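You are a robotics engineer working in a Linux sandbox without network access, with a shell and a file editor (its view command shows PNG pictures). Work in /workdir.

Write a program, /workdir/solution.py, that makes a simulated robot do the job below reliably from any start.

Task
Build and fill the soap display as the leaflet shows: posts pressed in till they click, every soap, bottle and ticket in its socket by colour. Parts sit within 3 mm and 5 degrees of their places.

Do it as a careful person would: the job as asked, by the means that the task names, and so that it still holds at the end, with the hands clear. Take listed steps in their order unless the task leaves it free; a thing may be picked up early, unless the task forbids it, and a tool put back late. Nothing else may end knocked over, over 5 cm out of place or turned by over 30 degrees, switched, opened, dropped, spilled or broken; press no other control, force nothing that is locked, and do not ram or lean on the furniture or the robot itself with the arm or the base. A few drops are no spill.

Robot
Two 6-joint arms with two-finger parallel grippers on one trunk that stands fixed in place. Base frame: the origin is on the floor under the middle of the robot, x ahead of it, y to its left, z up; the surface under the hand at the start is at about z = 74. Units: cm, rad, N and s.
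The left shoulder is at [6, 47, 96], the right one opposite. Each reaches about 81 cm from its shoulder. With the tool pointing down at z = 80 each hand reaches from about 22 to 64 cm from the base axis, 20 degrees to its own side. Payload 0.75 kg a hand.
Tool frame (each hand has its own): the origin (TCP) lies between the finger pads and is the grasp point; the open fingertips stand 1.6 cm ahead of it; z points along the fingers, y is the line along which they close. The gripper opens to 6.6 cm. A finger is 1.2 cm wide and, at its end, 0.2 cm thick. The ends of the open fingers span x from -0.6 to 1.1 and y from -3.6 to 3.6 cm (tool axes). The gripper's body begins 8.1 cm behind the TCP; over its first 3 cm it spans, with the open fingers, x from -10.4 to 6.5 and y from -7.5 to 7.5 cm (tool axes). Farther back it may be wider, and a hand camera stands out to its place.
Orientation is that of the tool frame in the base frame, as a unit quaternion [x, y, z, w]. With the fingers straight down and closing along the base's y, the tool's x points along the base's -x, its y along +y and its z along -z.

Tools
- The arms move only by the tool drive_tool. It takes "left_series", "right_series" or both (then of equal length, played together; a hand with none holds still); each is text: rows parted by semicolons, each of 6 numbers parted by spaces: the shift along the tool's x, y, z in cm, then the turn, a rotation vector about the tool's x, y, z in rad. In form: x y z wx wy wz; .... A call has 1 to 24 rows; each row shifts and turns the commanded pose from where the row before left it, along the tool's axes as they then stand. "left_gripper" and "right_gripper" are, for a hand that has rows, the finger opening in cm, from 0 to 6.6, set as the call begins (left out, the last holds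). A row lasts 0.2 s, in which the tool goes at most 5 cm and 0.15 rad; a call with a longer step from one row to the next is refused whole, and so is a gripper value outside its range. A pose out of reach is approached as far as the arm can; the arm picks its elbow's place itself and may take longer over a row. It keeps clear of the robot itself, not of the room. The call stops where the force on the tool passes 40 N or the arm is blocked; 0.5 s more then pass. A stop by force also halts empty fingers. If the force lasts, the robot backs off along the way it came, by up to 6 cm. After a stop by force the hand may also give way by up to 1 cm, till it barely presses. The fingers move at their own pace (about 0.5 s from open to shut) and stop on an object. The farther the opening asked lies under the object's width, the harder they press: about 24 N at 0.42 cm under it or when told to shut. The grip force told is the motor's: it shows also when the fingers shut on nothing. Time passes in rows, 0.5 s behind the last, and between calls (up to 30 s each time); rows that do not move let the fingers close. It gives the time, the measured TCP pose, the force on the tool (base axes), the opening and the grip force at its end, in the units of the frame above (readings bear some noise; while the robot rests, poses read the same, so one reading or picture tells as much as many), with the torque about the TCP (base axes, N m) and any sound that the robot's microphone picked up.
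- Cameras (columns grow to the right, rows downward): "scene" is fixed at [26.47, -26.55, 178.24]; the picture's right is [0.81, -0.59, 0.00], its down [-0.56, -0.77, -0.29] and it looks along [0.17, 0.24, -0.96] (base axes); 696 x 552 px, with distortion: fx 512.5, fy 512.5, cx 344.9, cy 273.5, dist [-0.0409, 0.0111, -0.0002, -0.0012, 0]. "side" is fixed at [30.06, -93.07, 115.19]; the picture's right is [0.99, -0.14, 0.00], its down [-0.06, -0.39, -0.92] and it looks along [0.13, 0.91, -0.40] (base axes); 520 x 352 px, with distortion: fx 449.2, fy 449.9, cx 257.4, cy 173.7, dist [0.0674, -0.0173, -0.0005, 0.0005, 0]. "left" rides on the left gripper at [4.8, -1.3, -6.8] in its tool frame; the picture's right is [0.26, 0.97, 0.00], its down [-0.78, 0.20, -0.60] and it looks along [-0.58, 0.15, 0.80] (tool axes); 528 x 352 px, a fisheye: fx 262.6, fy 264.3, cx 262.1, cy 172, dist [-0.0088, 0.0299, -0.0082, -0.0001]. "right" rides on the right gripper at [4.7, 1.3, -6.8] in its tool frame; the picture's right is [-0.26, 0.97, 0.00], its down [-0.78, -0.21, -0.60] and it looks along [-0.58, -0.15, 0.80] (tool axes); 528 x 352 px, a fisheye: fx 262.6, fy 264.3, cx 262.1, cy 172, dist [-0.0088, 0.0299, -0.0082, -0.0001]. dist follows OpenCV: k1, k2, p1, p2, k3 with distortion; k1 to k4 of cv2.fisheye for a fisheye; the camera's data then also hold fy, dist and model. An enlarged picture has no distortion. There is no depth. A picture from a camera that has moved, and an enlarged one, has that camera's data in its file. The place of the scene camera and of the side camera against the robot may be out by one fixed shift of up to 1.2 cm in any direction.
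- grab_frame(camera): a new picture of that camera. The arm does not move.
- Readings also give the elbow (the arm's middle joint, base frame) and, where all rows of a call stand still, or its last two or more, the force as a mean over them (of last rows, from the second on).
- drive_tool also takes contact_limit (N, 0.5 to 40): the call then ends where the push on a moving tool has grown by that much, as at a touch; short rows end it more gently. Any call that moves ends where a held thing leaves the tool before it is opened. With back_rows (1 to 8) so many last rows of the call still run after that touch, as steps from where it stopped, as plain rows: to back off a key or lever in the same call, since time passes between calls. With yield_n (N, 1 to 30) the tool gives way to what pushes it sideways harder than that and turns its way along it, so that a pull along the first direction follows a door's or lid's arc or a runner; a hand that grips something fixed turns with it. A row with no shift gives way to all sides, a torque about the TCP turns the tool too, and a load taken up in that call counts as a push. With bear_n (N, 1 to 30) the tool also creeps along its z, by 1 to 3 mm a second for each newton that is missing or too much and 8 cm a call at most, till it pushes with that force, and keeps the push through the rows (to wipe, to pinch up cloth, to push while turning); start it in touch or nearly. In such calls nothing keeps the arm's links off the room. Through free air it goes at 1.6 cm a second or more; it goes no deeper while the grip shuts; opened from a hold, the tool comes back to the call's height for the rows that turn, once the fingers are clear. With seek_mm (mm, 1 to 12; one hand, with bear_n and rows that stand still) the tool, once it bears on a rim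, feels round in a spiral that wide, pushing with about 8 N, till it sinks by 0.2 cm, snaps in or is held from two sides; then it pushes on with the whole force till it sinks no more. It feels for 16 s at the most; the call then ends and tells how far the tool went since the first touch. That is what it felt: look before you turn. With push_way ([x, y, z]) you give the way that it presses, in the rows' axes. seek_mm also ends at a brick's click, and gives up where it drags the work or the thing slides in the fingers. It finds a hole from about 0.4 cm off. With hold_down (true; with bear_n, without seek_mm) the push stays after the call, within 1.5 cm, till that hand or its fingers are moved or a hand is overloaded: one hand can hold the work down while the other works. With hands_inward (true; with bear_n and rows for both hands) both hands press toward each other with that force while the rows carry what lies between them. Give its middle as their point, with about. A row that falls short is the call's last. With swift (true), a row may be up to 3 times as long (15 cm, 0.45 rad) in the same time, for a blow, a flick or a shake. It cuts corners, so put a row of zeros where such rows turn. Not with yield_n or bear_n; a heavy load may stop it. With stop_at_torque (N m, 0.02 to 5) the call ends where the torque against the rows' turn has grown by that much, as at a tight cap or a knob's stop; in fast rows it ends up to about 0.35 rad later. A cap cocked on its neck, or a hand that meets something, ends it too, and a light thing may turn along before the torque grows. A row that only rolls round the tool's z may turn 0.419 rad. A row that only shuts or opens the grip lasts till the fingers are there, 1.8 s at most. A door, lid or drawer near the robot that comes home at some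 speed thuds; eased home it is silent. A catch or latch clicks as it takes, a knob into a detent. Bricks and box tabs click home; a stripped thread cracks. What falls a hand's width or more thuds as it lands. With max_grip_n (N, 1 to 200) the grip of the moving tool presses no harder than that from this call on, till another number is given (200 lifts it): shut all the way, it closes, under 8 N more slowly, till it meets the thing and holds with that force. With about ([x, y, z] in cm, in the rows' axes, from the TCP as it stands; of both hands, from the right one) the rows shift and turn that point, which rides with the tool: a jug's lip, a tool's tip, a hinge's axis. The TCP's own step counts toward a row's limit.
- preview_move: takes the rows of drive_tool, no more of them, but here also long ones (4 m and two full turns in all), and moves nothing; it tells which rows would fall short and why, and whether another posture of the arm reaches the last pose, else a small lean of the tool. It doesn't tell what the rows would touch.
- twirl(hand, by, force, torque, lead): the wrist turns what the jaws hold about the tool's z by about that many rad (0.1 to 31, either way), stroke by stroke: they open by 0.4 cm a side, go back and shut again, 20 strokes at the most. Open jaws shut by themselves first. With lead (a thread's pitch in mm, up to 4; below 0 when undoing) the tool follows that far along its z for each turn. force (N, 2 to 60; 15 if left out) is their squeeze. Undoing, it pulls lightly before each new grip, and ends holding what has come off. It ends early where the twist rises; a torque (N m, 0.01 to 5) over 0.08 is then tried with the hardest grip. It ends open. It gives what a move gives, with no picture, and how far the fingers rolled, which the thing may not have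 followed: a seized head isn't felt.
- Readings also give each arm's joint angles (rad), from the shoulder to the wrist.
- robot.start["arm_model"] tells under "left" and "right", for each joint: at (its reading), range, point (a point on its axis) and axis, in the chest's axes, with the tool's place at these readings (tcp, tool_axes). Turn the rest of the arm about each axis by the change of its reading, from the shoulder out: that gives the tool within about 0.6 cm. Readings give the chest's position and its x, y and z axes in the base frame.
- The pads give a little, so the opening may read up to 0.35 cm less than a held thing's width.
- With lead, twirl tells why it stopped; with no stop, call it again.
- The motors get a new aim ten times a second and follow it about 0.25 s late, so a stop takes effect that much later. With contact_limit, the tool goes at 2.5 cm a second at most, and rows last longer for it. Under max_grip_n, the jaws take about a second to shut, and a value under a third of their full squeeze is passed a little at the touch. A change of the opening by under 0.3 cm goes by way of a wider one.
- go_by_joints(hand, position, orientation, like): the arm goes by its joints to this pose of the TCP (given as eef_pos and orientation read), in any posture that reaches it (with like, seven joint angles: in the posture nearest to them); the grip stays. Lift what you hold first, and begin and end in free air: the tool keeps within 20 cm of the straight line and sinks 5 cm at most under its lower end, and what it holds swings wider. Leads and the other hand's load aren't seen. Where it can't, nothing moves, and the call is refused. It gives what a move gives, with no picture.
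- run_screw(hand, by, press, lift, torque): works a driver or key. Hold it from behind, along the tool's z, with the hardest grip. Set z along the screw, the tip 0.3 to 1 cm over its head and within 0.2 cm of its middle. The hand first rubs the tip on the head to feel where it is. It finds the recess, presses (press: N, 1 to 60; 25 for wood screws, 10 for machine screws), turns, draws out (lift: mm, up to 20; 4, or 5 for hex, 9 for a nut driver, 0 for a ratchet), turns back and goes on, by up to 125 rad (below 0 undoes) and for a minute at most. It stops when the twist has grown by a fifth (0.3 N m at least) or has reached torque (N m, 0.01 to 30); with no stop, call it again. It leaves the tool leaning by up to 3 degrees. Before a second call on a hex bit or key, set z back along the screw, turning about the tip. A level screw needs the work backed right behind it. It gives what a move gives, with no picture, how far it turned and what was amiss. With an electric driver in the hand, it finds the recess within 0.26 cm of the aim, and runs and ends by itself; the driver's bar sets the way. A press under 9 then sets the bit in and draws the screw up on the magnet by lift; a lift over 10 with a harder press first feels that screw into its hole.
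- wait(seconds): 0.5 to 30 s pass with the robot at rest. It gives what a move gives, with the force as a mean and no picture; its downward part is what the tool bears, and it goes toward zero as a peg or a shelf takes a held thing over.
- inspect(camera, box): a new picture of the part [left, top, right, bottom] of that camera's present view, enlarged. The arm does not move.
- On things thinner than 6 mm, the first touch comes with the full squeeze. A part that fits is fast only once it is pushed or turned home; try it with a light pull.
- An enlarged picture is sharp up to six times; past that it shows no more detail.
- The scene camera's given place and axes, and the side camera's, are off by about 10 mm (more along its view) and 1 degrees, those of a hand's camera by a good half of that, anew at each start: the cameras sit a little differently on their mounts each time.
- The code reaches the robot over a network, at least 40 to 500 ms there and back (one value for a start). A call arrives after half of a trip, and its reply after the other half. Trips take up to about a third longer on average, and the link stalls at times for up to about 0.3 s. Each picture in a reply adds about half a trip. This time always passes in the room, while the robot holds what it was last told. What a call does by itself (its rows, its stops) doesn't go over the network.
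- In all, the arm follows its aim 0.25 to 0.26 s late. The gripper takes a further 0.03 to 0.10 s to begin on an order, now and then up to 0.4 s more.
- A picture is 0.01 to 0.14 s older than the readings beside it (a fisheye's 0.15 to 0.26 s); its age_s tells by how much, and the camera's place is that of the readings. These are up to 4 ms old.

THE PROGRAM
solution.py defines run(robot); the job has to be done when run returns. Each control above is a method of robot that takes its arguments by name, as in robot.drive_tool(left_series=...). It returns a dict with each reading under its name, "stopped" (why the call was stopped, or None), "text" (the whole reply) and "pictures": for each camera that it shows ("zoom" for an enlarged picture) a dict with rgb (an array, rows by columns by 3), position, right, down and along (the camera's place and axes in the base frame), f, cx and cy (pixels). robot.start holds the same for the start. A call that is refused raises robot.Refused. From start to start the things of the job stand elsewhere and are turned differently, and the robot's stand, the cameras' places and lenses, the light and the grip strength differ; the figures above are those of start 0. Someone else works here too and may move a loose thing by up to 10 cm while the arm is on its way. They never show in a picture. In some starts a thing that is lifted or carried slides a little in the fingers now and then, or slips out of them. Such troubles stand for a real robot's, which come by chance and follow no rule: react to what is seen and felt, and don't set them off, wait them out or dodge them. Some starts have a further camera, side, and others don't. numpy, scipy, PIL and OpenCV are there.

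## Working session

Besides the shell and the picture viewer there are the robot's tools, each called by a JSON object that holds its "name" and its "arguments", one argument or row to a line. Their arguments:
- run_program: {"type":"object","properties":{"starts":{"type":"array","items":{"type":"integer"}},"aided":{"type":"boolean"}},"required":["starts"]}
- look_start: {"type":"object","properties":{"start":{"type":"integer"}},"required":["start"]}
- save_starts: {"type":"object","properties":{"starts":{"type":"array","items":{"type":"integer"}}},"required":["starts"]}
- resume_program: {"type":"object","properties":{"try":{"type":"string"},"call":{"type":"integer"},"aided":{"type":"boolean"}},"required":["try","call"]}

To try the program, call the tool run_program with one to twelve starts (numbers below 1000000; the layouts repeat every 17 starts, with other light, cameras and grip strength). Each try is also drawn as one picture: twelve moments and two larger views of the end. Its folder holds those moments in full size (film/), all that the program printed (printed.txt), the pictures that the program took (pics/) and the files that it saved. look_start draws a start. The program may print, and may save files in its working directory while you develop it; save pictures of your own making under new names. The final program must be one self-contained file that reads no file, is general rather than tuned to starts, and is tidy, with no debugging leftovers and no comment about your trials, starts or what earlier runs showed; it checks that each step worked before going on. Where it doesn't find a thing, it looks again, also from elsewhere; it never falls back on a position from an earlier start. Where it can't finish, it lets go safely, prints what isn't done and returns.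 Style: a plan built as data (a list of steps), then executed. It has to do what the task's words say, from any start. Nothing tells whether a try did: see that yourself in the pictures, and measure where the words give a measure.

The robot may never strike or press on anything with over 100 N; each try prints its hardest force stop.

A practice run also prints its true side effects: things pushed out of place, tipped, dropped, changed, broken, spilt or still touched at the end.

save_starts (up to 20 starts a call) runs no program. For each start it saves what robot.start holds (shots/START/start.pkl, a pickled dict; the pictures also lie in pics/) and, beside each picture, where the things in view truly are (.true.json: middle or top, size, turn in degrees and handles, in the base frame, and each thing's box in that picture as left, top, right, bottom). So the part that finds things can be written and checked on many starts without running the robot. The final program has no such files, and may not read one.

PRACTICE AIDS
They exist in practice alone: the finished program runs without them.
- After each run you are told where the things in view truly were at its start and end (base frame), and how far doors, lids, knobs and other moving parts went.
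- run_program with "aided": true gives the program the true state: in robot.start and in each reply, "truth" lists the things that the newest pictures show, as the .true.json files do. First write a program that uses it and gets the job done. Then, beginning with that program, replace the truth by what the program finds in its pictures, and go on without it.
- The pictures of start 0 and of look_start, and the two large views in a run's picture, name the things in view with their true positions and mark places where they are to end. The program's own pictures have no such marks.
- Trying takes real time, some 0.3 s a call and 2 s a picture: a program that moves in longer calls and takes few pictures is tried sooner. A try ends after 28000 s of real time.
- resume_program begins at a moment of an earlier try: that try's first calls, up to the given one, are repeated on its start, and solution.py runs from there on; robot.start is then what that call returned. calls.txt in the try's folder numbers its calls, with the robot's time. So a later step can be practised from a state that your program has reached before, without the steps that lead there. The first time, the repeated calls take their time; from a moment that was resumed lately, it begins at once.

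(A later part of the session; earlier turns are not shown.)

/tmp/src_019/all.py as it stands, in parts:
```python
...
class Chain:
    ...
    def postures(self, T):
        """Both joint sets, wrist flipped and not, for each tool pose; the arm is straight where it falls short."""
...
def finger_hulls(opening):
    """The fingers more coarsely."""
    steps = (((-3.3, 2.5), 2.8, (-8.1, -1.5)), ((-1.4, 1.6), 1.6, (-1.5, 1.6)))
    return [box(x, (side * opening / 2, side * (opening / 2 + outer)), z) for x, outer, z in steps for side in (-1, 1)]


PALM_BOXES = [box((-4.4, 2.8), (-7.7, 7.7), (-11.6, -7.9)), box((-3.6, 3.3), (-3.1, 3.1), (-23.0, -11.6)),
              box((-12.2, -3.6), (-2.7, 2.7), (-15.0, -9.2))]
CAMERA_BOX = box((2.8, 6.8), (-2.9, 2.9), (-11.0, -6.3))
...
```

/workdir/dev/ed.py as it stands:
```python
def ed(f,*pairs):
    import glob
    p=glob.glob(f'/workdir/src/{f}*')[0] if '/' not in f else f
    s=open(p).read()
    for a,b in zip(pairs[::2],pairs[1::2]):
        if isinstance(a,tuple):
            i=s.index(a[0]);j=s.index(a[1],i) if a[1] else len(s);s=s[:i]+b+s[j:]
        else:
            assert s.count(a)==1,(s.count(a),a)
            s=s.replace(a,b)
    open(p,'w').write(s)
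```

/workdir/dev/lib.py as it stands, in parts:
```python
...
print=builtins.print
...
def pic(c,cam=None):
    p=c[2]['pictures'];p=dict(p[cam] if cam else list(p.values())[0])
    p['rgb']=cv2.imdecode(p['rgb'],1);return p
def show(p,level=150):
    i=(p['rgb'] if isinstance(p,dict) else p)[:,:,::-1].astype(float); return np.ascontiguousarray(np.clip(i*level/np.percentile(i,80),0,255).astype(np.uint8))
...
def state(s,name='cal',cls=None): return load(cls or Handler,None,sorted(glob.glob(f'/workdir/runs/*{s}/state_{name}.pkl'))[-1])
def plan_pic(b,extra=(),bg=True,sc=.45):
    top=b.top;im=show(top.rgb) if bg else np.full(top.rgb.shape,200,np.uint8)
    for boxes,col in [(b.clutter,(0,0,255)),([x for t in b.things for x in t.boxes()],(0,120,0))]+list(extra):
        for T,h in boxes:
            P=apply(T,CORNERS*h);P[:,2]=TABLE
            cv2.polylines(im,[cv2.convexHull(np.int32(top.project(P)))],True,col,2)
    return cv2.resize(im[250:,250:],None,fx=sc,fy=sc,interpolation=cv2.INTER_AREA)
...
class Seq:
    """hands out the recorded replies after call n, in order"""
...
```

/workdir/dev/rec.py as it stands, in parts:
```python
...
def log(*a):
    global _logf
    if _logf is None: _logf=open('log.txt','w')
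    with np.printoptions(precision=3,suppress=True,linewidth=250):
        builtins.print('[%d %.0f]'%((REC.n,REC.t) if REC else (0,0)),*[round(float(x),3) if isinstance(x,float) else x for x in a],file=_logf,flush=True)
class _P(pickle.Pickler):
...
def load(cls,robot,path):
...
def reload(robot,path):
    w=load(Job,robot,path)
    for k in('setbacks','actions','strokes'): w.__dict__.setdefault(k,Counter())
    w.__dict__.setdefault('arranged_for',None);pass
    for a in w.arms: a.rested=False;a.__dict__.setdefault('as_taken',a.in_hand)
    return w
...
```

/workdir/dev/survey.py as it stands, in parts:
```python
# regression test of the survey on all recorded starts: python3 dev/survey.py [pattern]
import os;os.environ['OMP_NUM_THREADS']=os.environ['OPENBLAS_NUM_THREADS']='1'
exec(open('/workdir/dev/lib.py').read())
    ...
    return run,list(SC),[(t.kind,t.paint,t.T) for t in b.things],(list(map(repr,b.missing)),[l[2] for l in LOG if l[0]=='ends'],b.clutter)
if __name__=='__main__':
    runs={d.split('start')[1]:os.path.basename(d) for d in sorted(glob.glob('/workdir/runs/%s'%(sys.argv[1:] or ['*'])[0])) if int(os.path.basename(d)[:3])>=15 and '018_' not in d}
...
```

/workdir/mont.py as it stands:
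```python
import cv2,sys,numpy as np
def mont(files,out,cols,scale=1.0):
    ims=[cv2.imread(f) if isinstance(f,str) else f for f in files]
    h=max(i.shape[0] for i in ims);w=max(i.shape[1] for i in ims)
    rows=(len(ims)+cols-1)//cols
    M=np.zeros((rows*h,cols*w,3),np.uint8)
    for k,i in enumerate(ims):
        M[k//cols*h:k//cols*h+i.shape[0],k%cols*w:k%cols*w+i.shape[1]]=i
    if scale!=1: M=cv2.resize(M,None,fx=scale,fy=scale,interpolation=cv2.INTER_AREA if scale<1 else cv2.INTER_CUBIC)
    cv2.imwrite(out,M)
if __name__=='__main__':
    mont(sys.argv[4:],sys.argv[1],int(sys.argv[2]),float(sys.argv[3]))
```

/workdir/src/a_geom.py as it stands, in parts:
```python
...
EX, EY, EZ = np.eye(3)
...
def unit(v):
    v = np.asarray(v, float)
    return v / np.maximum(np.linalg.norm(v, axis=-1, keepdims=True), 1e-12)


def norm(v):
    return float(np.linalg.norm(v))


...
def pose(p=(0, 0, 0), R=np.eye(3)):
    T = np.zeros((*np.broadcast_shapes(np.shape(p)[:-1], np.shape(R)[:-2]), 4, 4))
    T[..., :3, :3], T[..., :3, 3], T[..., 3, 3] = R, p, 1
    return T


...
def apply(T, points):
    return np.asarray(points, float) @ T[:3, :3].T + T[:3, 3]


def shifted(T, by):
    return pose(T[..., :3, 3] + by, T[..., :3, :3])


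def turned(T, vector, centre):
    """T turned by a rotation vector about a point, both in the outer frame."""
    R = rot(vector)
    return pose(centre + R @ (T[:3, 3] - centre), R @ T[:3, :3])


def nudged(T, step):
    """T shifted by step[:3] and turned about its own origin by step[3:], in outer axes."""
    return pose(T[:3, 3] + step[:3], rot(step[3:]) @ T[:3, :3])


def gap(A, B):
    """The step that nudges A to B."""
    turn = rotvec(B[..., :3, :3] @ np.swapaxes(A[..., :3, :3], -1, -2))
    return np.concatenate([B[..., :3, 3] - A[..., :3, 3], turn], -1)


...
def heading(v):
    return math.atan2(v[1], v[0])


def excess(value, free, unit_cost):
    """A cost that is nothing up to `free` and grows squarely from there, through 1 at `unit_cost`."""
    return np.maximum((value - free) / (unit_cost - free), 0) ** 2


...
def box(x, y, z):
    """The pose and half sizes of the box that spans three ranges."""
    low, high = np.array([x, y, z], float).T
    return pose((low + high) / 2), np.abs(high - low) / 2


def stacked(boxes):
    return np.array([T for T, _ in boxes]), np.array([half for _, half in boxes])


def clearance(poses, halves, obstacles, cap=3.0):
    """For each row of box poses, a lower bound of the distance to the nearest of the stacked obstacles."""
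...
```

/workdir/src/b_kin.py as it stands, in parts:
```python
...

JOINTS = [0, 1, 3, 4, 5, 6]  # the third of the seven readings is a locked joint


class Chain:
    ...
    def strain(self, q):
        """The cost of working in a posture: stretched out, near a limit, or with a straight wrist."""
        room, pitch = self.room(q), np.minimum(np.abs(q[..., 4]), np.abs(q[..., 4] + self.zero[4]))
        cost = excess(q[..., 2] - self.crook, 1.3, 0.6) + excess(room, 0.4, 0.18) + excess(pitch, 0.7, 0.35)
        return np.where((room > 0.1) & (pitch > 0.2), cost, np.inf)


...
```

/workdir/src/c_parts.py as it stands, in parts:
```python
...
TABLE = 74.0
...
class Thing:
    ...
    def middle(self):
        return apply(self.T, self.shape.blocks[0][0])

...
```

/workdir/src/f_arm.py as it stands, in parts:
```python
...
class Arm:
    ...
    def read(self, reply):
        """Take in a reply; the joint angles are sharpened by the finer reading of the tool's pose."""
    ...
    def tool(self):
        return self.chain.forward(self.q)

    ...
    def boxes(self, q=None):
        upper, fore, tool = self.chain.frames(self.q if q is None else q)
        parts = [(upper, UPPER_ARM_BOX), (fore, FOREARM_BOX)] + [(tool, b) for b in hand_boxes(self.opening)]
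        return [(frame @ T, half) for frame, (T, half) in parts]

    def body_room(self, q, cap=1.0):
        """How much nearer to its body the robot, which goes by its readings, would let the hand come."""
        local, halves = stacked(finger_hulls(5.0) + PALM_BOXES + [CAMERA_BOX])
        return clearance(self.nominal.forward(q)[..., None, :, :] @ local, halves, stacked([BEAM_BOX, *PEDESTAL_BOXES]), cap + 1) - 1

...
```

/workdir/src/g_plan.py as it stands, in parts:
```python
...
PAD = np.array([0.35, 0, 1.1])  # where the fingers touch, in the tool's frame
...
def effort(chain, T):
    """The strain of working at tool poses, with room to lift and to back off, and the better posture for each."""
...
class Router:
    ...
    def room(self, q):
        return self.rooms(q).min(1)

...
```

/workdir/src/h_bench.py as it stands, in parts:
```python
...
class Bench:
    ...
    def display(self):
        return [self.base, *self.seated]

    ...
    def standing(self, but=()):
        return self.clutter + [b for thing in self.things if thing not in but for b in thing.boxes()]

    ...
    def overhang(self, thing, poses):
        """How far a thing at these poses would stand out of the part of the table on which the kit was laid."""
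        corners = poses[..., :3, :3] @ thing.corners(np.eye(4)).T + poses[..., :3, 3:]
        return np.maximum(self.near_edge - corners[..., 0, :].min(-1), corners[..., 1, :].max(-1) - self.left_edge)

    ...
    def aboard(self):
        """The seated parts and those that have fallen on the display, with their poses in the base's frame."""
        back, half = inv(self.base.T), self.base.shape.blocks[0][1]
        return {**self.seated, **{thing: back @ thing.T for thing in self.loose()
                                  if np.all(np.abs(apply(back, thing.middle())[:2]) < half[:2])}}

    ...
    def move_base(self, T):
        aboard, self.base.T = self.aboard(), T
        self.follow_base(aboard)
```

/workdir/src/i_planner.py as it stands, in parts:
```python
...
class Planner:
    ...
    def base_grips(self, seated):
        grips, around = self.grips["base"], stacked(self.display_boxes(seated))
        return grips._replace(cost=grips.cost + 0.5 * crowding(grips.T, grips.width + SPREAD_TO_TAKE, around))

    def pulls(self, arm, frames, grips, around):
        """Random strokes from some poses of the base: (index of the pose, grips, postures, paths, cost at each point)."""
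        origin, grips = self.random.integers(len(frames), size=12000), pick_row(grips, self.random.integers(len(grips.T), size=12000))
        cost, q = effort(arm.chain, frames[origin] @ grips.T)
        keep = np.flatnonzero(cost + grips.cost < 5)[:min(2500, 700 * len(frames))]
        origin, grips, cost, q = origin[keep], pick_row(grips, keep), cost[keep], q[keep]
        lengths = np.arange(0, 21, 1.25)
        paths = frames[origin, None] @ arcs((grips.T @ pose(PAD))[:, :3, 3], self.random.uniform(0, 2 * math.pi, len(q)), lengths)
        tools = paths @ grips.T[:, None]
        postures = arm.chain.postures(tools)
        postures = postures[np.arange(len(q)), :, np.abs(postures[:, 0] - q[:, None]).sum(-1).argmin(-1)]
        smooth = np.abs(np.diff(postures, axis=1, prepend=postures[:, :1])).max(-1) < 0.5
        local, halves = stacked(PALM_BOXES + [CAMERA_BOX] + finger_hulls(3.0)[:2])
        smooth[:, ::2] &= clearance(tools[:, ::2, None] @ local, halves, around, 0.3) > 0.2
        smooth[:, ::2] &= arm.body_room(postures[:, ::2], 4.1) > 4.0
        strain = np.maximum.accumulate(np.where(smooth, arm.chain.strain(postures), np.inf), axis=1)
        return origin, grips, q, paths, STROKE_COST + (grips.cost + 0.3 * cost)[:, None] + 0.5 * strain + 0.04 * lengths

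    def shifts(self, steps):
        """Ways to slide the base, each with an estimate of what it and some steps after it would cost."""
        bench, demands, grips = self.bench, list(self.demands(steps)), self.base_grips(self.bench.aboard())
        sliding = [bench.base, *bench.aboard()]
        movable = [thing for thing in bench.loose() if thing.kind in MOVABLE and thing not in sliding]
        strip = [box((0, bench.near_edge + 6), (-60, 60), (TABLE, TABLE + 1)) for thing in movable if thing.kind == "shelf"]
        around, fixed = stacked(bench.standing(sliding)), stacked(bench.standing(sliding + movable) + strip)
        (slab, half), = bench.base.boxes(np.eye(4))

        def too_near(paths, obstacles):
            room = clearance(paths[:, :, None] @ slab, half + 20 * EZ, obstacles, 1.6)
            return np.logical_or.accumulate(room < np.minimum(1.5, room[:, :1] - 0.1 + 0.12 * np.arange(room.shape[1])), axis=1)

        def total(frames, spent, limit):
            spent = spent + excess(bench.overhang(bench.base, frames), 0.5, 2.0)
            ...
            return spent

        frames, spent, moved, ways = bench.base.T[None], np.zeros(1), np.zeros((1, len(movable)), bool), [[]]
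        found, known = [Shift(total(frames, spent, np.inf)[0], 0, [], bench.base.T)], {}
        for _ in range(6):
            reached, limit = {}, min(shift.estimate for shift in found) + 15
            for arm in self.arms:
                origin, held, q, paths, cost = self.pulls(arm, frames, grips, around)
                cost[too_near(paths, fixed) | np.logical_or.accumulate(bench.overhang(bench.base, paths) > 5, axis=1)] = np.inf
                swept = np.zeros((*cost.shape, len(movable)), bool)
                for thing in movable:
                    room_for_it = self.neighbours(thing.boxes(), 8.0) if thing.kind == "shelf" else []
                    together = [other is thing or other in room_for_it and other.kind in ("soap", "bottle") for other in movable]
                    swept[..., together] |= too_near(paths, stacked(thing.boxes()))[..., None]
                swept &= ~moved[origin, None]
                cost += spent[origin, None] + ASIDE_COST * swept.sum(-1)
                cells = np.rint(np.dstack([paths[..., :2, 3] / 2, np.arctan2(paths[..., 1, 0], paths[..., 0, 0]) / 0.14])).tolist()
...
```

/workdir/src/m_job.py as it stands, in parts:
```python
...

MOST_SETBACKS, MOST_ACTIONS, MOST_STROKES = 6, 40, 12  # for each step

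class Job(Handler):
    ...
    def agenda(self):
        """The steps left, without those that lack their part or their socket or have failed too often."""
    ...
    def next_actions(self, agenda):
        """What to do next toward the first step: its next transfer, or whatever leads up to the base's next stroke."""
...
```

```bash
cd /workdir; python3 dev/si 022 | cut -c1-900; grep -h "rehearsed\|=== slide\|slid:\|stuck" runs/022_start233/log.txt | cut -c1-170; echo;  grep -h "rehearsed\|=== slide\|slid:\|stuck" runs/022_start234/log.txt | cut -c1-170
```

```text
#229 > su2 su sh ~po > po2 po2 he bo bo bo2 bo so so {638 yellow soap has slipped out of fin} f(0.96 36,26,3.3 u1.0) so ~so so2 so so ti ti ti ti ti2 []
#230 ~su su ~su su sh > ~po > > > {355 left arm was stopped (stopped in r} > > > po2 po he bo bo bo bo so so so so so ti2 ti2 ti ti ti {1009 right arm fell short.} f(0.89 43,22,2.1 u1.0) ti []
#231 > su2 su sh ~po > > po po he bo bo bo bo so so so so so ti ti2 ti5 ti ti []
#232 ~so ~sh > su su sh > > ~po po po he bo bo bo bo so so so so so ti ti ti ti ti []
#233 > {102 fingers did not close on wood base} > su su sh ~po > > ~po > > > > > po po {498 there is no way to bring teal head} {511 there is no way to bring teal head} {518 there is no way to bring teal head} {525 there is no way to bring teal head} {532 there is no way to bring teal head} {539 there is no way to bring teal head} bo bo bo bo {700 there is no way to bring pink soap} {721 there is no way to bring pink soap} so so so2 so {897 there is no way to bring pink soap} {916 there is no way to bring pink soap} {934 there is no way to bring pink soap} {953 there is no way to bring pink soap} {970 there is no way to bring pink tick} {987 there is no way to bring pink tick} ti4 ti ti ti2 {1184 there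 is no way to bring pink tick} {1217 there is no way to bring pink tick} {1247 there is no way to bring pink tick} {1279 there is no way to bring pink tick} f(0.88 58,-27,3.9 u1.0) [('teal'
#234 > su ~su su sh ~po ~po > > po po he bo bo bo bo {615 there is no way to bring pink soap} {638 there is no way to bring pink soap} {649 there is no way to bring yellow so} {656 there is no way to bring yellow so} {663 there is no way to bring green soa} {670 there is no way to bring green soa} so so {752 there is no way to bring pink soap} {773 there is no way to bring pink soap} {805 there is no way to bring yellow so} {831 there is no way to bring yellow so} {858 there is no way to bring green soa} {891 there is no way to bring green soa} {925 there is no way to bring pink soap} {944 there is no way to bring pink soap} {968 there is no way to bring yellow so} {1002 there is no way to bring yellow so} {1029 there is no way to bring green soa} {1058 there is no way to bring green soa} {1092 there is no way to bring pink tick} {1129 there is no way to bring pink tick} {1164 there is n
#235 > su2 ~su su sh > ~po po po he bo bo bo bo so so so so2 so ti ti ti5 ti ti []
#236 ~sh > su2 su2 sh > > > po po he bo bo bo bo so so so2 so so ti ti4 ti4 ti ti []
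#237 su2 su sh ~po > ~so > ~po > > > > po po he bo bo bo bo so so so so so ti ti ti ti ti3 []
#238 > su3 su2 sh ~po > ~so > > po po he bo bo bo bo so so so so so ti ti4 ti2 ti ti []
#239 > su6 su2 sh > > ~po > > > po3 po he bo bo bo bo ~so so so so so ~so so ti ti2 ti2 ti2 ti5 {1211 right arm fell short.} f(0.91 51,11,2.1 u1.0) ti []
#245 > ~su su su sh ~po > > ~po po po he bo bo bo ~bo bo so so so so so ti ti ti2 ti ti4 []
[93 135]   rehearsed [44.115  0.243] 92.269 ['l'] 9.252 13.51
[93 135] === slide left arm [11.2 -6.2 -0.3] [-3.391 -5.249  0.04 ]
[111 170]   rehearsed [43.638  1.119] 90.866 [] 31.679 56.378
[111 170]   rehearsed [47.175 -0.124] 88.292 ['r'] 37.9 15.194
[111 170] === slide right arm [ 0.  -6.2 -0.3] [ 3.538 -1.243 -0.045]
[126 209]   slid: to plan [-1.885  1.299  0.066] to felt [-0.022 -0.048 -0.006] 0.996
[126 209]   rehearsed [45.29   1.175] 92.091 [] 5.456 8.049
[243 365]   rehearsed [39.147 -6.687] -175.507 [white post, 'l', 'r', 'l', 'l', 'l', 'l'] 69.159 61.74
[274 419] === slide left arm [11.2 -6.2 -0.3] [-3.659 -6.547  0.031]
[294 446]   slid: to plan [0.782 0.366 0.034] to felt [-0.2    0.56  -0.013] 0.942
[294 446]   stuck white post 0
[294 446]   stuck white post 0
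[294 446]   stuck white post 0
[294 446]   stuck white post 0
[294 446]   rehearsed [32.33  3.02] 93.794 ['r', 'l'] 92.606 95.894
[294 446] === slide right arm [-11.2  -6.2  -0.3] [-7.549  8.32  -0.185]
[314 504]   slid: to plan [-0.933  1.073 -0.04 ] to felt [ 0.12  -0.312 -0.012] 0.963
[314 504]   rehearsed [38.472 -6.586] 174.858 [white post, 'r', 'l', 'r', 'r', 'r'] 71.071 64.315
[338 546] === slide right arm [-11.2  -6.2  -0.3] [ 8.527 -1.579  0.462]
[358 574]   slid: to plan [-1.286  0.294  0.058] to felt [ 0.03   0.155 -0.01 ] 0.97
[358 574]   rehearsed [38.606 -6.758] -179.643 ['l', 'l', 'l', 'l'] 54.207 47.091
[358 574] === slide left arm [13.9 -2.9 -0.3] [-1.952 -7.195  0.38 ]
[377 612]   slid: to plan [0.365 0.408 0.057] to felt [0.66  0.598 0.029] 0.968
[377 612]   rehearsed [38.525 -5.658] -177.605 ['l', 'l'] 43.369 35.751
[377 612] === slide left arm [ 0.  -6.2 -0.3] [2.97  6.885 0.079]
[396 648]   slid: to plan [-1.232 -0.622 -0.061] to felt [ 0.074 -0.161  0.005] 0.973
[396 648]   rehearsed [40.963 -3.338] -178.881 ['l', 'l', 'l'] 41.791 40.666
[396 648] === slide left arm [13.9 -2.9 -0.3] [-0.783 -2.371  0.183]
[413 681]   slid: to plan [ 0.223  0.557 -0.02 ] to felt [ 0.07   0.143 -0.007] 0.974
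[413 681]   rehearsed [40.031 -2.819] -176.383 ['l', 'l'] 37.42 32.985
[413 681] === slide left arm [ 0.  -6.2 -0.3] [-0.558  4.966  0.106]
[431 715]   slid: to plan [-0.62  -0.514 -0.021] to felt [ 0.161 -0.182  0.007] 0.97
[431 715]   rehearsed [39.517  5.321] 153.055 [] 171.971 163.326
[498 810]   rehearsed [39.541  5.272] 153.026 [] 221.841 212.964
[511 833]   rehearsed [39.551  5.315] 152.993 [] 221.802 212.96
[518 833]   rehearsed [39.546  5.313] 152.987 [] 221.82 212.957
[525 833]   rehearsed [39.543  5.311] 152.984 [] 221.829 212.953
[532 833]   rehearsed [39.54  5.31] 152.973 [] 221.847 212.955
[539 833]   rehearsed [39.535  5.305] 152.973 [] 221.884 212.971
[700 1079]   rehearsed [39.59   5.391] 153.157 [] 220.516 161.828
[721 1106]   rehearsed [39.57   5.354] 153.069 [] 220.635 161.862
[897 1332]   rehearsed [39.613  5.341] 153.116 [] 211.948 153.146
[916 1356]   rehearsed [39.569  5.317] 153.025 [] 212.131 153.147
[934 1378]   rehearsed [39.6    5.369] 152.993 [] 212.001 153.144
[953 1402]   rehearsed [39.574  5.297] 153.031 [] 212.119 153.153
[970 1424]   rehearsed [39.65   5.304] 153.004 [] 161.858 103.188
[987 1446]   rehearsed [39.567  5.356] 153.047 [] 162.127 103.135
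[1184 1674]   rehearsed [39.543  5.153] 153.121 [] 159.102 100.0
[1217 1719]   rehearsed [39.705  5.329] 153.254 [] 158.437 100.0
[1247 1751]   rehearsed [39.578  5.34 ] 153.08 [] 158.951 100.0
[1279 1792]   rehearsed [39.686  5.271] 153.056 [] 158.52 100.0

[93 136]   rehearsed [55.054  0.551] 85.87 [] 14.3 62.755
[93 136]   rehearsed [52.38   3.167] 100.515 ['l'] 16.801 20.183
[93 136] === slide left arm [13.9 -2.9 -0.3] [-2.673  2.615  0.256]
[108 172]   slid: to plan [-0.524 -0.658 -0.012] to felt [ 0.007 -0.009 -0.002] 0.99
[108 172]   rehearsed [51.856  2.509] 99.832 [] 11.642 14.146
[249 379]   stuck white post 0
[249 379]   rehearsed [42.901 -8.743] -177.555 [white post, white post, 'l', 'r', 'r', 'l', 'l'] 87.687 79.208
[303 459] === slide left arm [13.9 -2.9 -0.3] [ -5.756 -14.425   1.037]
[325 491]   slid: to plan [-0.136  0.756  0.037] to felt [0.197 0.809 0.009] 0.977
[325 491]   rehearsed [44.157 -2.947] -176.806 ['l', 'l', 'l'] 53.221 45.529
[325 491] === slide left arm [11.2 -6.2 -0.3] [-1.061  7.404 -0.256]
[345 530]   slid: to plan [-0.727 -0.543 -0.036] to felt [-0.127 -0.118 -0.013] 0.958
[345 530]   rehearsed [44.157 -4.369] 144.574 [] 323.756 312.328
[615 900]   rehearsed [44.114 -4.307] 144.634 [] 367.184 356.06
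[638 932]   rehearsed [44.152 -4.381] 144.501 [] 367.103 356.155
[649 946]   rehearsed [44.104 -4.376] 144.533 [] 367.237 356.086
[656 946]   rehearsed [44.102 -4.375] 144.531 [] 367.239 356.078
[663 946]   rehearsed [44.101 -4.375] 144.533 [] 367.292 356.128
[670 946]   rehearsed [44.099 -4.376] 144.532 [] 367.3 356.127
[752 1066]   rehearsed [44.167 -4.278] 144.727 [] 362.661 351.75
[773 1093]   rehearsed [44.136 -4.4  ] 144.562 [] 362.796 351.779
[805 1131]   rehearsed [44.122 -4.346] 144.619 [] 362.829 351.745
[831 1163]   rehearsed [44.134 -4.396] 144.543 [] 362.819 351.789
[858 1197]   rehearsed [44.149 -4.375] 144.61 [] 362.742 351.775
[891 1239]   rehearsed [44.076 -4.344] 144.593 [] 363.019 351.736
[925 1285]   rehearsed [44.089 -4.346] 144.593 [] 362.981 351.746
[944 1312]   rehearsed [44.109 -4.476] 144.621 [] 362.937 351.79
[968 1343]   rehearsed [44.112 -4.329] 144.559 [] 362.861 301.746
[1002 1388]   rehearsed [44.167 -4.397] 144.604 [] 362.658 301.775
[1029 1424]   rehearsed [44.142 -4.399] 144.52 [] 312.788 251.789
[1058 1460]   rehearsed [44.118 -4.354] 144.686 [] 312.88 251.759
[1092 1503]   rehearsed [44.153 -4.342] 144.685 [] 262.72 201.756
[1129 1551]   rehearsed [44.118 -4.352] 144.614 [] 262.847 201.748
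[1164 1596]   rehearsed [44.128 -4.353] 144.603 [] 262.827 201.767
[1196 1633]   rehearsed [44.044 -4.293] 144.603 [] 263.141 201.715
[1223 1667]   rehearsed [44.107 -4.388] 144.571 [] 262.922 201.77
[1256 1707]   rehearsed [44.122 -4.365] 144.577 [] 262.822 201.75
[1358 1835]   rehearsed [44.142 -4.403] 144.734 [] 261.033 200.0
[1401 1888]   rehearsed [44.147 -4.425] 144.556 [] 260.988 200.0
[1437 1934]   rehearsed [44.08  -4.339] 144.644 [] 261.286 200.0
[1477 1982]   rehearsed [44.167 -4.419] 144.587 [] 260.887 200.0
[1518 2035]   rehearsed [44.082 -4.357] 144.607 [] 261.262 200.0
[1550 2074]   rehearsed [44.183 -4.418] 144.575 [] 260.822 200.0
[1588 2124]   rehearsed [44.18  -4.459] 144.588 [] 260.838 200.0
[1620 2163]   rehearsed [44.108 -4.377] 144.636 [] 261.166 200.0
[1652 2203]   rehearsed [44.168 -4.497] 144.514 [] 210.881 150.0
[1681 2235]   rehearsed [44.171 -4.426] 144.578 [] 210.876 150.0
[1714 2278]   rehearsed [44.127 -4.397] 144.603 [] 161.072 100.0
[1744 2312]   rehearsed [44.146 -4.394] 144.524 [] 160.982 100.0
```

```bash
cd /workdir && cat > /tmp/t.py <<'EOF'
exec(open('/workdir/dev/lib.py').read())
I=[]
for run,ns in (('022_start233',(243,431)),('022_start234',(249,345)),('022_start230',(0,))):
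  for n in ns:
    if not n: continue
    w=state(run,n,Job);b,p=w.bench,w.planner;b.top=state(run,'cal',Job).bench.top
    g=p.base_grips(b.aboard());print(run,n,b.near_edge,b.left_edge,np.isfinite(g.cost).sum(),len(g.cost))
    for a in w.arms:
        c,q=effort(a.chain,b.base.T@g.T);c=c+g.cost
        for i in np.argsort(c)[:5]:
            local, halves = stacked(PALM_BOXES + [CAMERA_BOX] + finger_hulls(3.0)[:2])
            print('  ',a,round(c[i],1),round(g.cost[i],1),apply(g.T[i],PAD).round(1),g.T[i][:3,2].round(1),'body',a.body_room(q[i][None],6).round(1),'around',clearance(b.base.T@g.T[i]@local,halves,stacked(b.standing(b.display()))).round(1))
    I.append(plan_pic(b,bg=False,sc=.6)[:380,:620])
cv2.imwrite('v/a.png',np.vstack([np.hstack(I[:2]),np.hstack(I[2:])]))
EOF
python3 /tmp/t.py; python3 dev/lr 022_start230 335 358 200 2>/dev/null || dev/lr 022_start230 335 358 200
```

```text
022_start233 243 27.918754610082722 44.00077971421166 38 76
   left arm 0.0 0.0 [11.2 -6.2 -0.3] [-0.8  0.  -0.6] body [6.] around -1.1
   left arm 0.2 0.2 [11.2 -6.2 -0.3] [-0.6  0.  -0.8] body [6.] around -0.8
   left arm 0.2 0.2 [11.2 -6.2 -0.3] [-0.6  0.  -0.8] body [6.] around -0.3
   left arm 0.5 0.4 [11.2 -6.2 -0.3] [-0.5  0.  -0.9] body [6.] around 0.8
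   left arm 0.5 0.4 [11.2 -6.2 -0.3] [-0.5  0.  -0.9] body [6.] around 1.3
   right arm 0.2 0.0 [-11.2  -6.2  -0.3] [ 0.8  0.  -0.6] body [6.] around -1.5
   right arm 0.4 0.2 [-11.2  -6.2  -0.3] [ 0.6  0.  -0.8] body [6.] around -1.6
   right arm 0.4 0.2 [-11.2  -6.2  -0.3] [ 0.6  0.  -0.8] body [6.] around -0.1
   right arm 0.7 0.4 [-11.2  -6.2  -0.3] [ 0.5  0.  -0.9] body [6.] around 0.0
   right arm 0.8 0.4 [-11.2  -6.2  -0.3] [ 0.5  0.  -0.9] body [6.] around 1.2
022_start233 431 27.918754610082722 44.00077971421166 38 76
   left arm 0.1 0.0 [13.9 -2.9 -0.3] [ 0.   0.3 -0.9] body [3.5] around 3.0
   left arm 0.1 0.0 [11.2 -6.2 -0.3] [-0.8  0.  -0.6] body [0.2] around 0.7
   left arm 0.1 0.1 [11.2 -6.2 -0.3] [ 0.  0. -1.] body [6.] around 1.5
   left arm 0.3 0.2 [13.9 -2.9 -0.3] [ 0.   0.3 -0.9] body [3.6] around 3.0
   left arm 0.3 0.1 [11.2 -6.2 -0.3] [ 0.  0. -1.] body [2.4] around 1.5
   right arm inf 0.0 [-11.2  -6.2  -0.3] [ 0.8  0.  -0.6] body [6.] around -1.7
   right arm inf 0.2 [-11.2  -6.2  -0.3] [ 0.6  0.  -0.8] body [6.] around -0.5
   right arm inf 0.4 [-11.2  -6.2  -0.3] [ 0.5  0.  -0.9] body [6.] around -0.4
   right arm inf 0.5 [-11.2  -6.2  -0.3] [ 0.3  0.  -0.9] body [6.] around 0.2
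   right arm inf 0.3 [-11.2  -6.2  -0.3] [ 0.2  0.  -1. ] body [6.] around 1.6
022_start234 249 33.04495760110528 42.31625492144057 38 76
   left arm 0.1 0.0 [11.2 -6.2 -0.3] [-0.8  0.  -0.6] body [6.] around -2.1
   left arm 0.3 0.2 [11.2 -6.2 -0.3] [-0.6  0.  -0.8] body [6.] around -2.6
   left arm 0.3 0.2 [11.2 -6.2 -0.3] [-0.6  0.  -0.8] body [6.] around -0.8
   left arm 0.7 0.4 [11.2 -6.2 -0.3] [-0.5  0.  -0.9] body [6.] around -1.0
   left arm 0.7 0.4 [11.2 -6.2 -0.3] [-0.5  0.  -0.9] body [6.] around 1.0
   right arm inf 0.0 [-11.2  -6.2  -0.3] [ 0.8  0.  -0.6] body [6.] around -1.7
   right arm inf 0.2 [-11.2  -6.2  -0.3] [ 0.6  0.  -0.8] body [6.] around -1.6
   right arm inf 0.4 [-11.2  -6.2  -0.3] [ 0.5  0.  -0.9] body [6.] around -0.6
   right arm inf 0.5 [-11.2  -6.2  -0.3] [ 0.3  0.  -0.9] body [6.] around 1.0
   right arm inf 0.3 [-11.2  -6.2  -0.3] [ 0.2  0.  -1. ] body [6.] around 2.3
022_start234 345 33.04495760110528 42.31625492144057 38 76
   left arm 0.0 0.0 [13.9 -2.9 -0.3] [ 0.   0.3 -0.9] body [6.] around 3.0
   left arm 0.2 0.2 [13.9 -2.9 -0.3] [ 0.   0.3 -0.9] body [6.] around 3.0
   left arm 0.2 0.1 [11.2 -6.2 -0.3] [ 0.  0. -1.] body [6.] around 3.0
   left arm 0.3 0.3 [11.2 -6.2 -0.3] [-0.2  0.  -1. ] body [6.] around 3.0
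   left arm 0.8 0.0 [11.2 -6.2 -0.3] [-0.8  0.  -0.6] body [5.3] around 3.0
   right arm inf 0.0 [-11.2  -6.2  -0.3] [ 0.8  0.  -0.6] body [6.] around 1.0
   right arm inf 0.2 [-11.2  -6.2  -0.3] [ 0.6  0.  -0.8] body [6.] around 2.2
   right arm inf 0.4 [-11.2  -6.2  -0.3] [ 0.5  0.  -0.9] body [6.] around 2.6
   right arm inf 0.5 [-11.2  -6.2  -0.3] [ 0.3  0.  -0.9] body [6.] around 3.0
   right arm inf 0.3 [-11.2  -6.2  -0.3] [ 0.2  0.  -1. ] body [6.] around 3.0
335 behind [-.03 .11 -.12 .02 .01 .03] [6. -14. ] 3.92
336 behind [-.03 .1 -.12 .02 .01 .03] [1. -12. 1] 3.9
342 slid: to plan [-.12 -.107 -.04] to felt [.092 -.131 -.007] .976
342 saved real 945 
342 rehearsed [38.12 -1.073] -173.404 ['l'] 22.493 22.302
342 === slide left arm [11.2 -6.2 -.3] [2.478 -8.326 .417]
348 sight wood base .969 [.194 .073 .005]
351 shut [.06 -.1 -.02] 3.9 3.92
352 behind [.35 -1.81 .15 -.05 -.03 .01] [-11. 25. 13] 3.98
353 !! drive_tool stopped in row 2 (left hand: the force on the tool passed its limit at 40 N (the readings are from after the stop; the commanded pose is now the measured one
355 PRINT Taking stock as the left arm was stopped (stopped in row 2 (left hand: the force on the tool passed its limit at 40 N (the readings are from after the stop; the commanded pose is now the mea
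355 saved trouble355 real 983 
```

View /workdir/v/a.png

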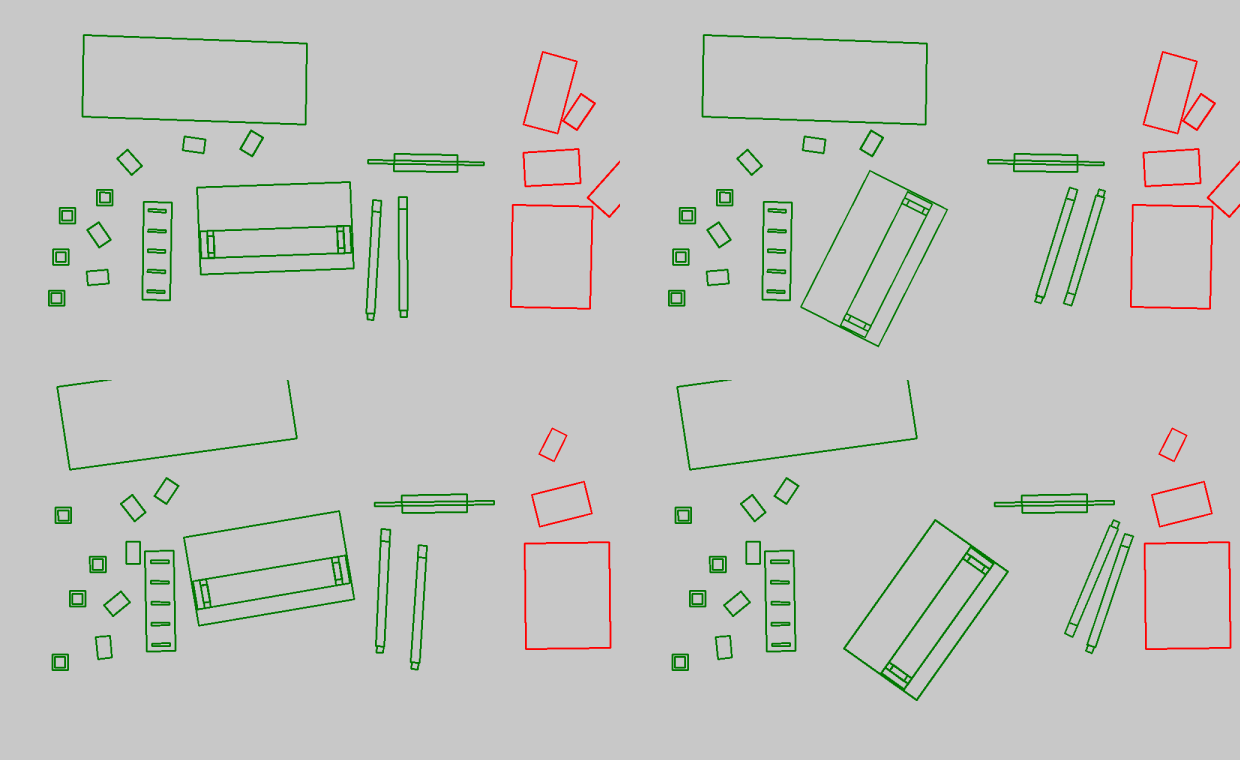

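```bash
cd /workdir && cat > /tmp/t.py <<'EOF'
exec(open('/workdir/dev/lib.py').read())
w=state('022_start230',342,Job);b=w.bench;b.top=state('022_start230','cal',Job).bench.top
r=Seq('022_start230',342);a=w.arms[0];I=[]
for n in range(343,364):
    c=pickle.load(r.f)
    if 'left_eef_pos' in c[2] and 349<n<355: a.read(c[2]);print(n,c[0],a.tool()[:3,3].round(1),a.tool()[:3,2].round(2),a.q.round(2),a.force,c[2]['left_torque'],a.body_room(a.q[None],6),a.chain.room(a.q))
    if n==352: bx=a.boxes()
    if c[0]=='grab_frame': I.append(cv2.resize(show(pic(c)),None,fx=1,fy=1)[-352:])
print(a.chain.limits.T)
I.append(plan_pic(b,[(bx,(255,0,0))],bg=False,sc=.6)[60:412,:500])
cv2.imwrite('v/a.png',np.hstack(I))
EOF
python3 /tmp/t.py; python3 dev/lr 022_start230 356 420 120 | grep -v saved
```

```text
350 drive_tool [26.8 16.8 77.2] [-0.16  0.05 -0.99] [ 0.88  0.54  1.86  0.08  0.94 -2.56] [ 0.8 -1.5 -2.2] [-0.06, -0.11, -0.01] [4.453] 0.49543075426592464
351 drive_tool [26.7 16.7 77.2] [-0.16  0.05 -0.99] [ 0.88  0.54  1.86  0.08  0.94 -2.56] [ 0.3  0.6 -0.5] [-0.2, -0.19, 0.0] [4.479] 0.4972106620139858
352 drive_tool [25.5 13.  77. ] [-0.2   0.07 -0.98] [ 0.95  0.61  1.72  0.1   1.04 -2.33] [-11.4  25.3  13.1] [-0.12, -0.04, -0.46] [4.202] 0.6813914816444084
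353 drive_tool [25.4 11.4 77. ] [-0.19  0.06 -0.98] [ 0.97  0.64  1.67  0.11  1.05 -2.31] [  7.8 -15.8   0.5] [-0.1, -0.02, 0.0] [4.117] 0.6558770662354272
354 drive_tool [25.4 11.9 77. ] [-0.2   0.07 -0.98] [ 0.97  0.63  1.68  0.11  1.05 -2.31] [ 4.2 -7.6 -1.8] [-0.37, -0.13, 0.08] [4.201] 0.6611739008362566
[[-3.054 -1.815  0.035 -3.054 -1.833 -3.054]
 [ 3.054  1.292  3.107  3.054  2.199  3.054]]  File "/workdir/dev/lr", line 3
    /workdir/dev/lg $1 | awk -v a=$2 -v b=$3 '{n=substr($1,2)+0; if(n>=a&&n<=b)print}' | sed -E 's/^\[([0-9]+) [0-9]+\]/\1/; s/-\. /0 /g; s/-\.\]/0]/g; s/\.\]/]/g; s/,//g' | cut -c1-${4:-200}
    ^
SyntaxError: invalid syntax
```

View /workdir/v/a.png

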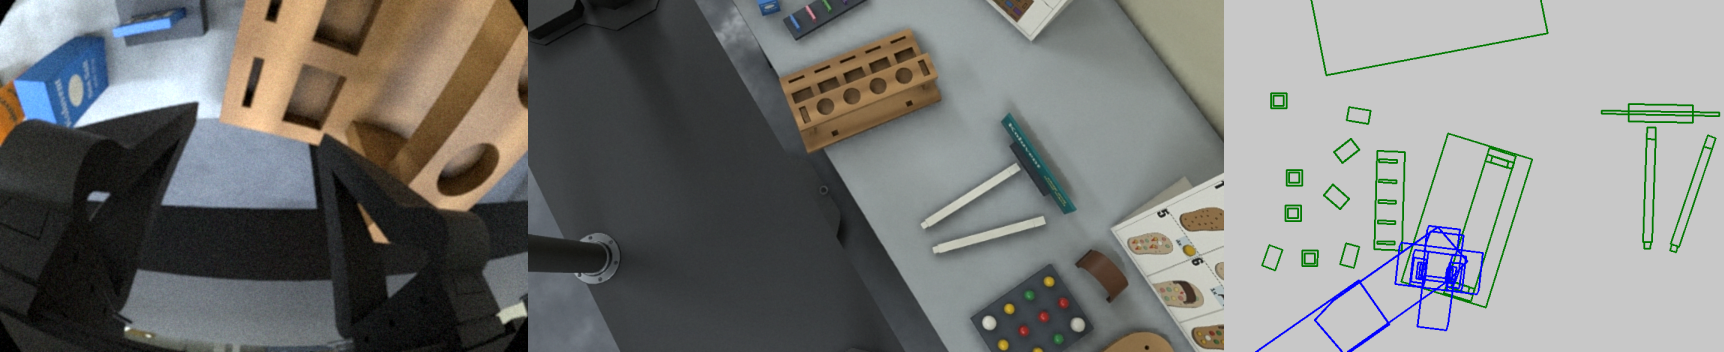

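```bash
cd /workdir && python3 - <<'EOF'
import glob,re,numpy as np
M=[];E=[]
for f in sorted(glob.glob('runs/02[012]_*/log.txt')):
    for l in open(f):
        v=lambda i:np.array(re.findall(r'\[([^\]]*)\]',l)[i].split(),float)
        if '=== slide' in l: M.append([0,f[14:17],l.split()[0]]);g=v(2)
        elif ' behind ' in l: M[-1][0]=max(M[-1][0],np.linalg.norm(v(2)))
        elif 'slid: to plan' in l: E.append([*g,*v(1)])
F=np.array([m[0] for m in M]);print(len(F),np.percentile(F,[10,50,75,90,95,100]).round(),[(round(m[0]),*m[1:]) for m in sorted(M)[-8:]])
E=np.array(E);print('sd',E[:,3:].std(0).round(3),'slope',[(np.polyfit(E[:,i],E[:,i+3],1)[0]).round(3) for i in range(3)],'max',np.abs(E[:,3:]).max(0))
EOF
dev/lr 022_start230 985 1010 330 | tail -5; dev/lr 022_start239 1195 1212 330 | tail -4
```

```text
146 [13. 17. 21. 26. 29. 35.] [(29, '194', '[1887'), (29, '217', '[2140'), (30, '219', '[396'), (30, '217', '[2104'), (30, '230', '[342'), (31, '194', '[1326'), (32, '230', '[382'), (35, '217', '[2159')]
sd [0.748 0.76  0.037] slope [np.float64(-0.058), np.float64(-0.049), np.float64(0.023)] max [3.078 2.717 0.092]
1008 === carry purple ticket (11.2 -6.7 -1.2 left arm .553 pad [. . 2.6] dir [. .2 -1]
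1008 refused swing [1.78 .558 1.38 -.885 1.011 2.297] [2.023 .938 .655 -.729 1.441 2.181] it found no way there; nothing moved
1009 !! row 9 (row 9: the arm would meet the robot's body; short by .5 cm and .0 rad
1009 PRINT Taking stock as the right arm fell short.
1009 saved trouble1009 real 2374 
1203 hover [-.02 .06 .05 . 0 0] [-2. 3. 2]
1208 sink .03 -.02 1.06 3| .06 .11 .79 3| .09 .12 .51 2| .08 .10 .11 3| .12 .05 .09 6| 
1211 PRINT Taking stock as the right arm fell short.
1211 saved trouble1211 real 3059 
```

```bash
cd /workdir && grep -n "^\[11[6-9][0-9] \|^\[12[01][0-9] " runs/022_start239/log.txt | grep -v "hover\|measure" | cut -c1-260 | tail -16
```

```text
487:[1164 1685]    sink -0.08 -0.05 1.23 6| -0.00 -0.13 1.22 8| 0.02 -0.23 1.21 12| 
489:[1169 1688]   gauge 0.948 pad [ 0.07 -0.16  2.43] turn [0. 0. 0.] off [ 0.1   0.11  2.3   0.    0.   -0.  ] 3.17
493:[1175 1696]    sink -0.00 -0.07 1.22 5| 0.07 -0.21 1.23 7| 0.15 -0.36 1.22 10| 
495:[1180 1699]   gauge 0.97 pad [ 0.07 -0.16  2.42] turn [0. 0. 0.] off [ 0.1   0.27  2.28 -0.   -0.   -0.01] 3.17
501:[1188 1710]    sink 0.13 -0.01 1.22 5| 0.27 -0.21 1.21 7| 0.38 -0.34 1.22 10| 
502:[1190 1712] refused swing [ 1.896  0.249  1.919 -0.751  1.609  0.348] [ 2.002  0.627  1.092 -0.379  1.756  1.543] it found no way there; nothing moved
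503:[1191 1717]   !! row 17 (row 17: the arm would meet the robot's body; short by 1.1 cm and 0.07 rad)
504:[1191 1717]   while placing: the right arm fell short
505:[1200 1729]   gauge 0.908 pad [ 0.04 -0.19  2.41] turn [0.   0.04 0.  ] off [ 0.05  0.16  3.3   0.05  0.   -0.01] 3.17
509:[1208 1738]    sink 0.03 -0.02 1.06 3| 0.06 0.11 0.79 3| 0.09 0.12 0.51 2| 0.08 0.10 0.11 3| 0.12 0.05 0.09 6| 
510:[1211 1743] PRINT Taking stock, as the right arm fell short.
511:[1211 1743] saved trouble1211 real 3059 
```

```bash
cd /workdir && cat > /tmp/p.py <<'EOF'
exec(open('/workdir/dev/ed.py').read())
ed('b_','''        return np.where((room > 0.1) & (pitch > 0.2), cost, np.inf)
''','''        return np.where((room > 0.1) & (pitch > 0.2) & (q[..., 0] < WAIST_TO_MAST), cost, np.inf)
''','''locked joint
''','''locked joint
WAIST_TO_MAST = 1.65  # turned farther inward, an arm comes near the mast between the shoulders
''')
ed('i_','''        smooth[:, ::2] &= arm.body_room(postures[:, ::2], 4.1) > 4.0
        strain = np.maximum.accumulate(np.where(smooth, arm.chain.strain(postures), np.inf), axis=1)
''','''        body, overhang = arm.body_room(postures[:, ::2], 5.0), self.bench.overhang(self.bench.base, paths)
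        strain = np.where(smooth & (overhang < 8), arm.chain.strain(postures) + 8 * excess(overhang, 3.5, 6.0), np.inf)
        strain[:, ::2] += np.where(body > 2, 8 * excess(body, 5.0, 3.0), np.inf)
        strain = np.maximum.accumulate(strain, axis=1)
''',
'''cost[too_near(paths, fixed) | np.logical_or.accumulate(bench.overhang(bench.base, paths) > 5, axis=1)] = np.inf''','''cost[too_near(paths, fixed)] = np.inf''',
'''        strip = [box((0, bench.near_edge + 6), (-60, 60), (TABLE, TABLE + 1)) for thing in movable if thing.kind == "shelf"]
        around, fixed = stacked(bench.standing(sliding)), stacked(bench.standing(sliding + movable) + strip)''',
'''        kept_free = bench.near_edge + 6 if any(thing.kind == "shelf" for thing in movable) else 18.5
        strip = box((0, kept_free), (-60, 60), (TABLE, TABLE + 1))  # for the loose shelf, or at least the robot's stand
        around, fixed = stacked(bench.standing(sliding)), stacked(bench.standing(sliding + movable) + [strip])''')
ed('m_','= 6, 40, 12','= 6, 40, 16')
EOF
python3 /tmp/p.py; cat > dev/sim.py <<'EOF'
# planner-only simulation of whole jobs with stroke noise: python3 dev/sim.py seed start...   (uses the latest cal state of each start)
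import os;os.environ['OMP_NUM_THREADS']=os.environ['OPENBLAS_NUM_THREADS']='1'
exec(open('/workdir/dev/lib.py').read())
from multiprocessing import Pool
def log(*a):pass
def play(w,rng,tag):
    b=w.bench;out=[];worst=0
    while w.agenda():
        ag=w.agenda()
        try:
            for m in w.next_actions(ag):
                w.actions[ag[0]]+=1
                if isinstance(m,Stroke):
                    g=gap(m.path[0],m.path[-1]);e=np.r_[-unit(g[:2])*.6+rng.normal(size=2)*.6,0,0,0,rng.normal()*.04]
                    b.move_base(nudged(m.path[-1],e));out.append(m.arm.side[0].upper());continue
                m.thing.T=m.goal;out.append(('' if m.step else '~')+m.thing.kind[:2]+('%.0f'%m.cost if m.cost>8 and m.step else ''))
                if m.step: b.seated[m.thing]=pose(m.step.seat)
                else: m.thing.T=turned(shifted(m.goal,np.r_[rng.normal(size=2)*.2,0]),EZ*rng.normal()*.015,m.thing.middle())
        except Trouble as t:
            w.setbacks[ag[0]]+=2;out.append('!'+ag[0].kind[:2])
            if w.setbacks[ag[0]]>=6:
                with open(f'/tmp/sim_{tag}.pkl','wb') as f: _P(f).dump((0,w.__dict__))
                out.append('FAIL');break
    s=' '.join(out)
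    for k,n in (('bo',4),('so',5),('ti',5)): s=s.replace(' '.join([k]*n),k.upper())
    return s+' (%.0f %.0f %.0f)'%(*b.base.T[:2,3],math.degrees(heading(b.base.T[:3,0])))
def one(a):
    seed,start=a;t0=time.time();w=state('start'+start,'cal',Job);w.bench.top=None;w.planner.random=np.random.default_rng(seed)
    for k in('setbacks','actions','strokes'): setattr(w,k,Counter())
    w.arranged_for=None
    try: s=play(w,np.random.default_rng([seed,int(start)]),f'{start}_{seed}')
    except Exception: s=traceback.format_exc()[-400:]
    return '%s/%d'%(start,int(start)%17),s,'%.0fs'%(time.time()-t0)
if __name__=='__main__':
    with Pool(2) as P:
        for r in P.imap_unordered(one,[(int(sys.argv[1]),s) for s in sys.argv[2:]]): print(*r,flush=True)
EOF
cat > /tmp/t.py <<'EOF'
exec(open('/workdir/dev/sim.py').read().split('def one')[0])
def one(a):
    w=state(*a,Job);w.arranged_for=None;return play(w,np.random.default_rng(0),'x')
with Pool(2) as P: print(*P.map(one,[('022_start233',431),('022_start234',345)]),sep='\n')
EOF
time python3 /tmp/t.py; python3 dev/sim.py 1 233 234 230 199 200 216 196 179 > /tmp/sim1.txt 2>&1; cat /tmp/sim1.txt
```

```text
L po po he BO ~SO so TI (41 -4 -178)
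L L L po po he BO ~SO so TI (46 3 179)
233/12 L su su sh ~po ~po L R ~so L po po he BO SO TI (40 6 170) 71s
234/13 L su ~su su sh ~po L L R po po he BO ~SO so TI (44 -5 -171) 74s
230/9 ~su su ~su su sh ~po L L L L L po po he BO SO TI (38 5 175) 78s
199/12 L su su sh ~po R ~so ~po L ~po L R L po po he BO SO TI (39 7 169) 105s
200/13 L su ~su su sh ~po L ~po L L R L po po he BO ~SO so TI (41 5 179) 91s
216/12 L su su sh ~po ~po R L L L L ~so L po po he BO SO TI (40 6 178) 105s
196/9 ~su su ~su su sh ~po L L L po po he BO SO TI (40 5 176) 60s
179/9 ~su su ~su su sh ~po L L L po po he BO SO TI (38 8 168) 56s
real	0m48.636s
user	1m12.500s
sys	0m2.728s
```

```bash
cd /workdir && S=$(ls -d runs/01[79]_*/state_cal.pkl runs/02*/state_cal.pkl | sed 's/.*start//; s/\/.*//' | sort -u | grep -v "217\|228"); echo $S | wc -w; (python3 dev/sim.py 2 $S > /tmp/sim2.txt 2>&1 &) ; sleep 570; cat /tmp/sim2.txt | wc -l
```

```text
55
15
```

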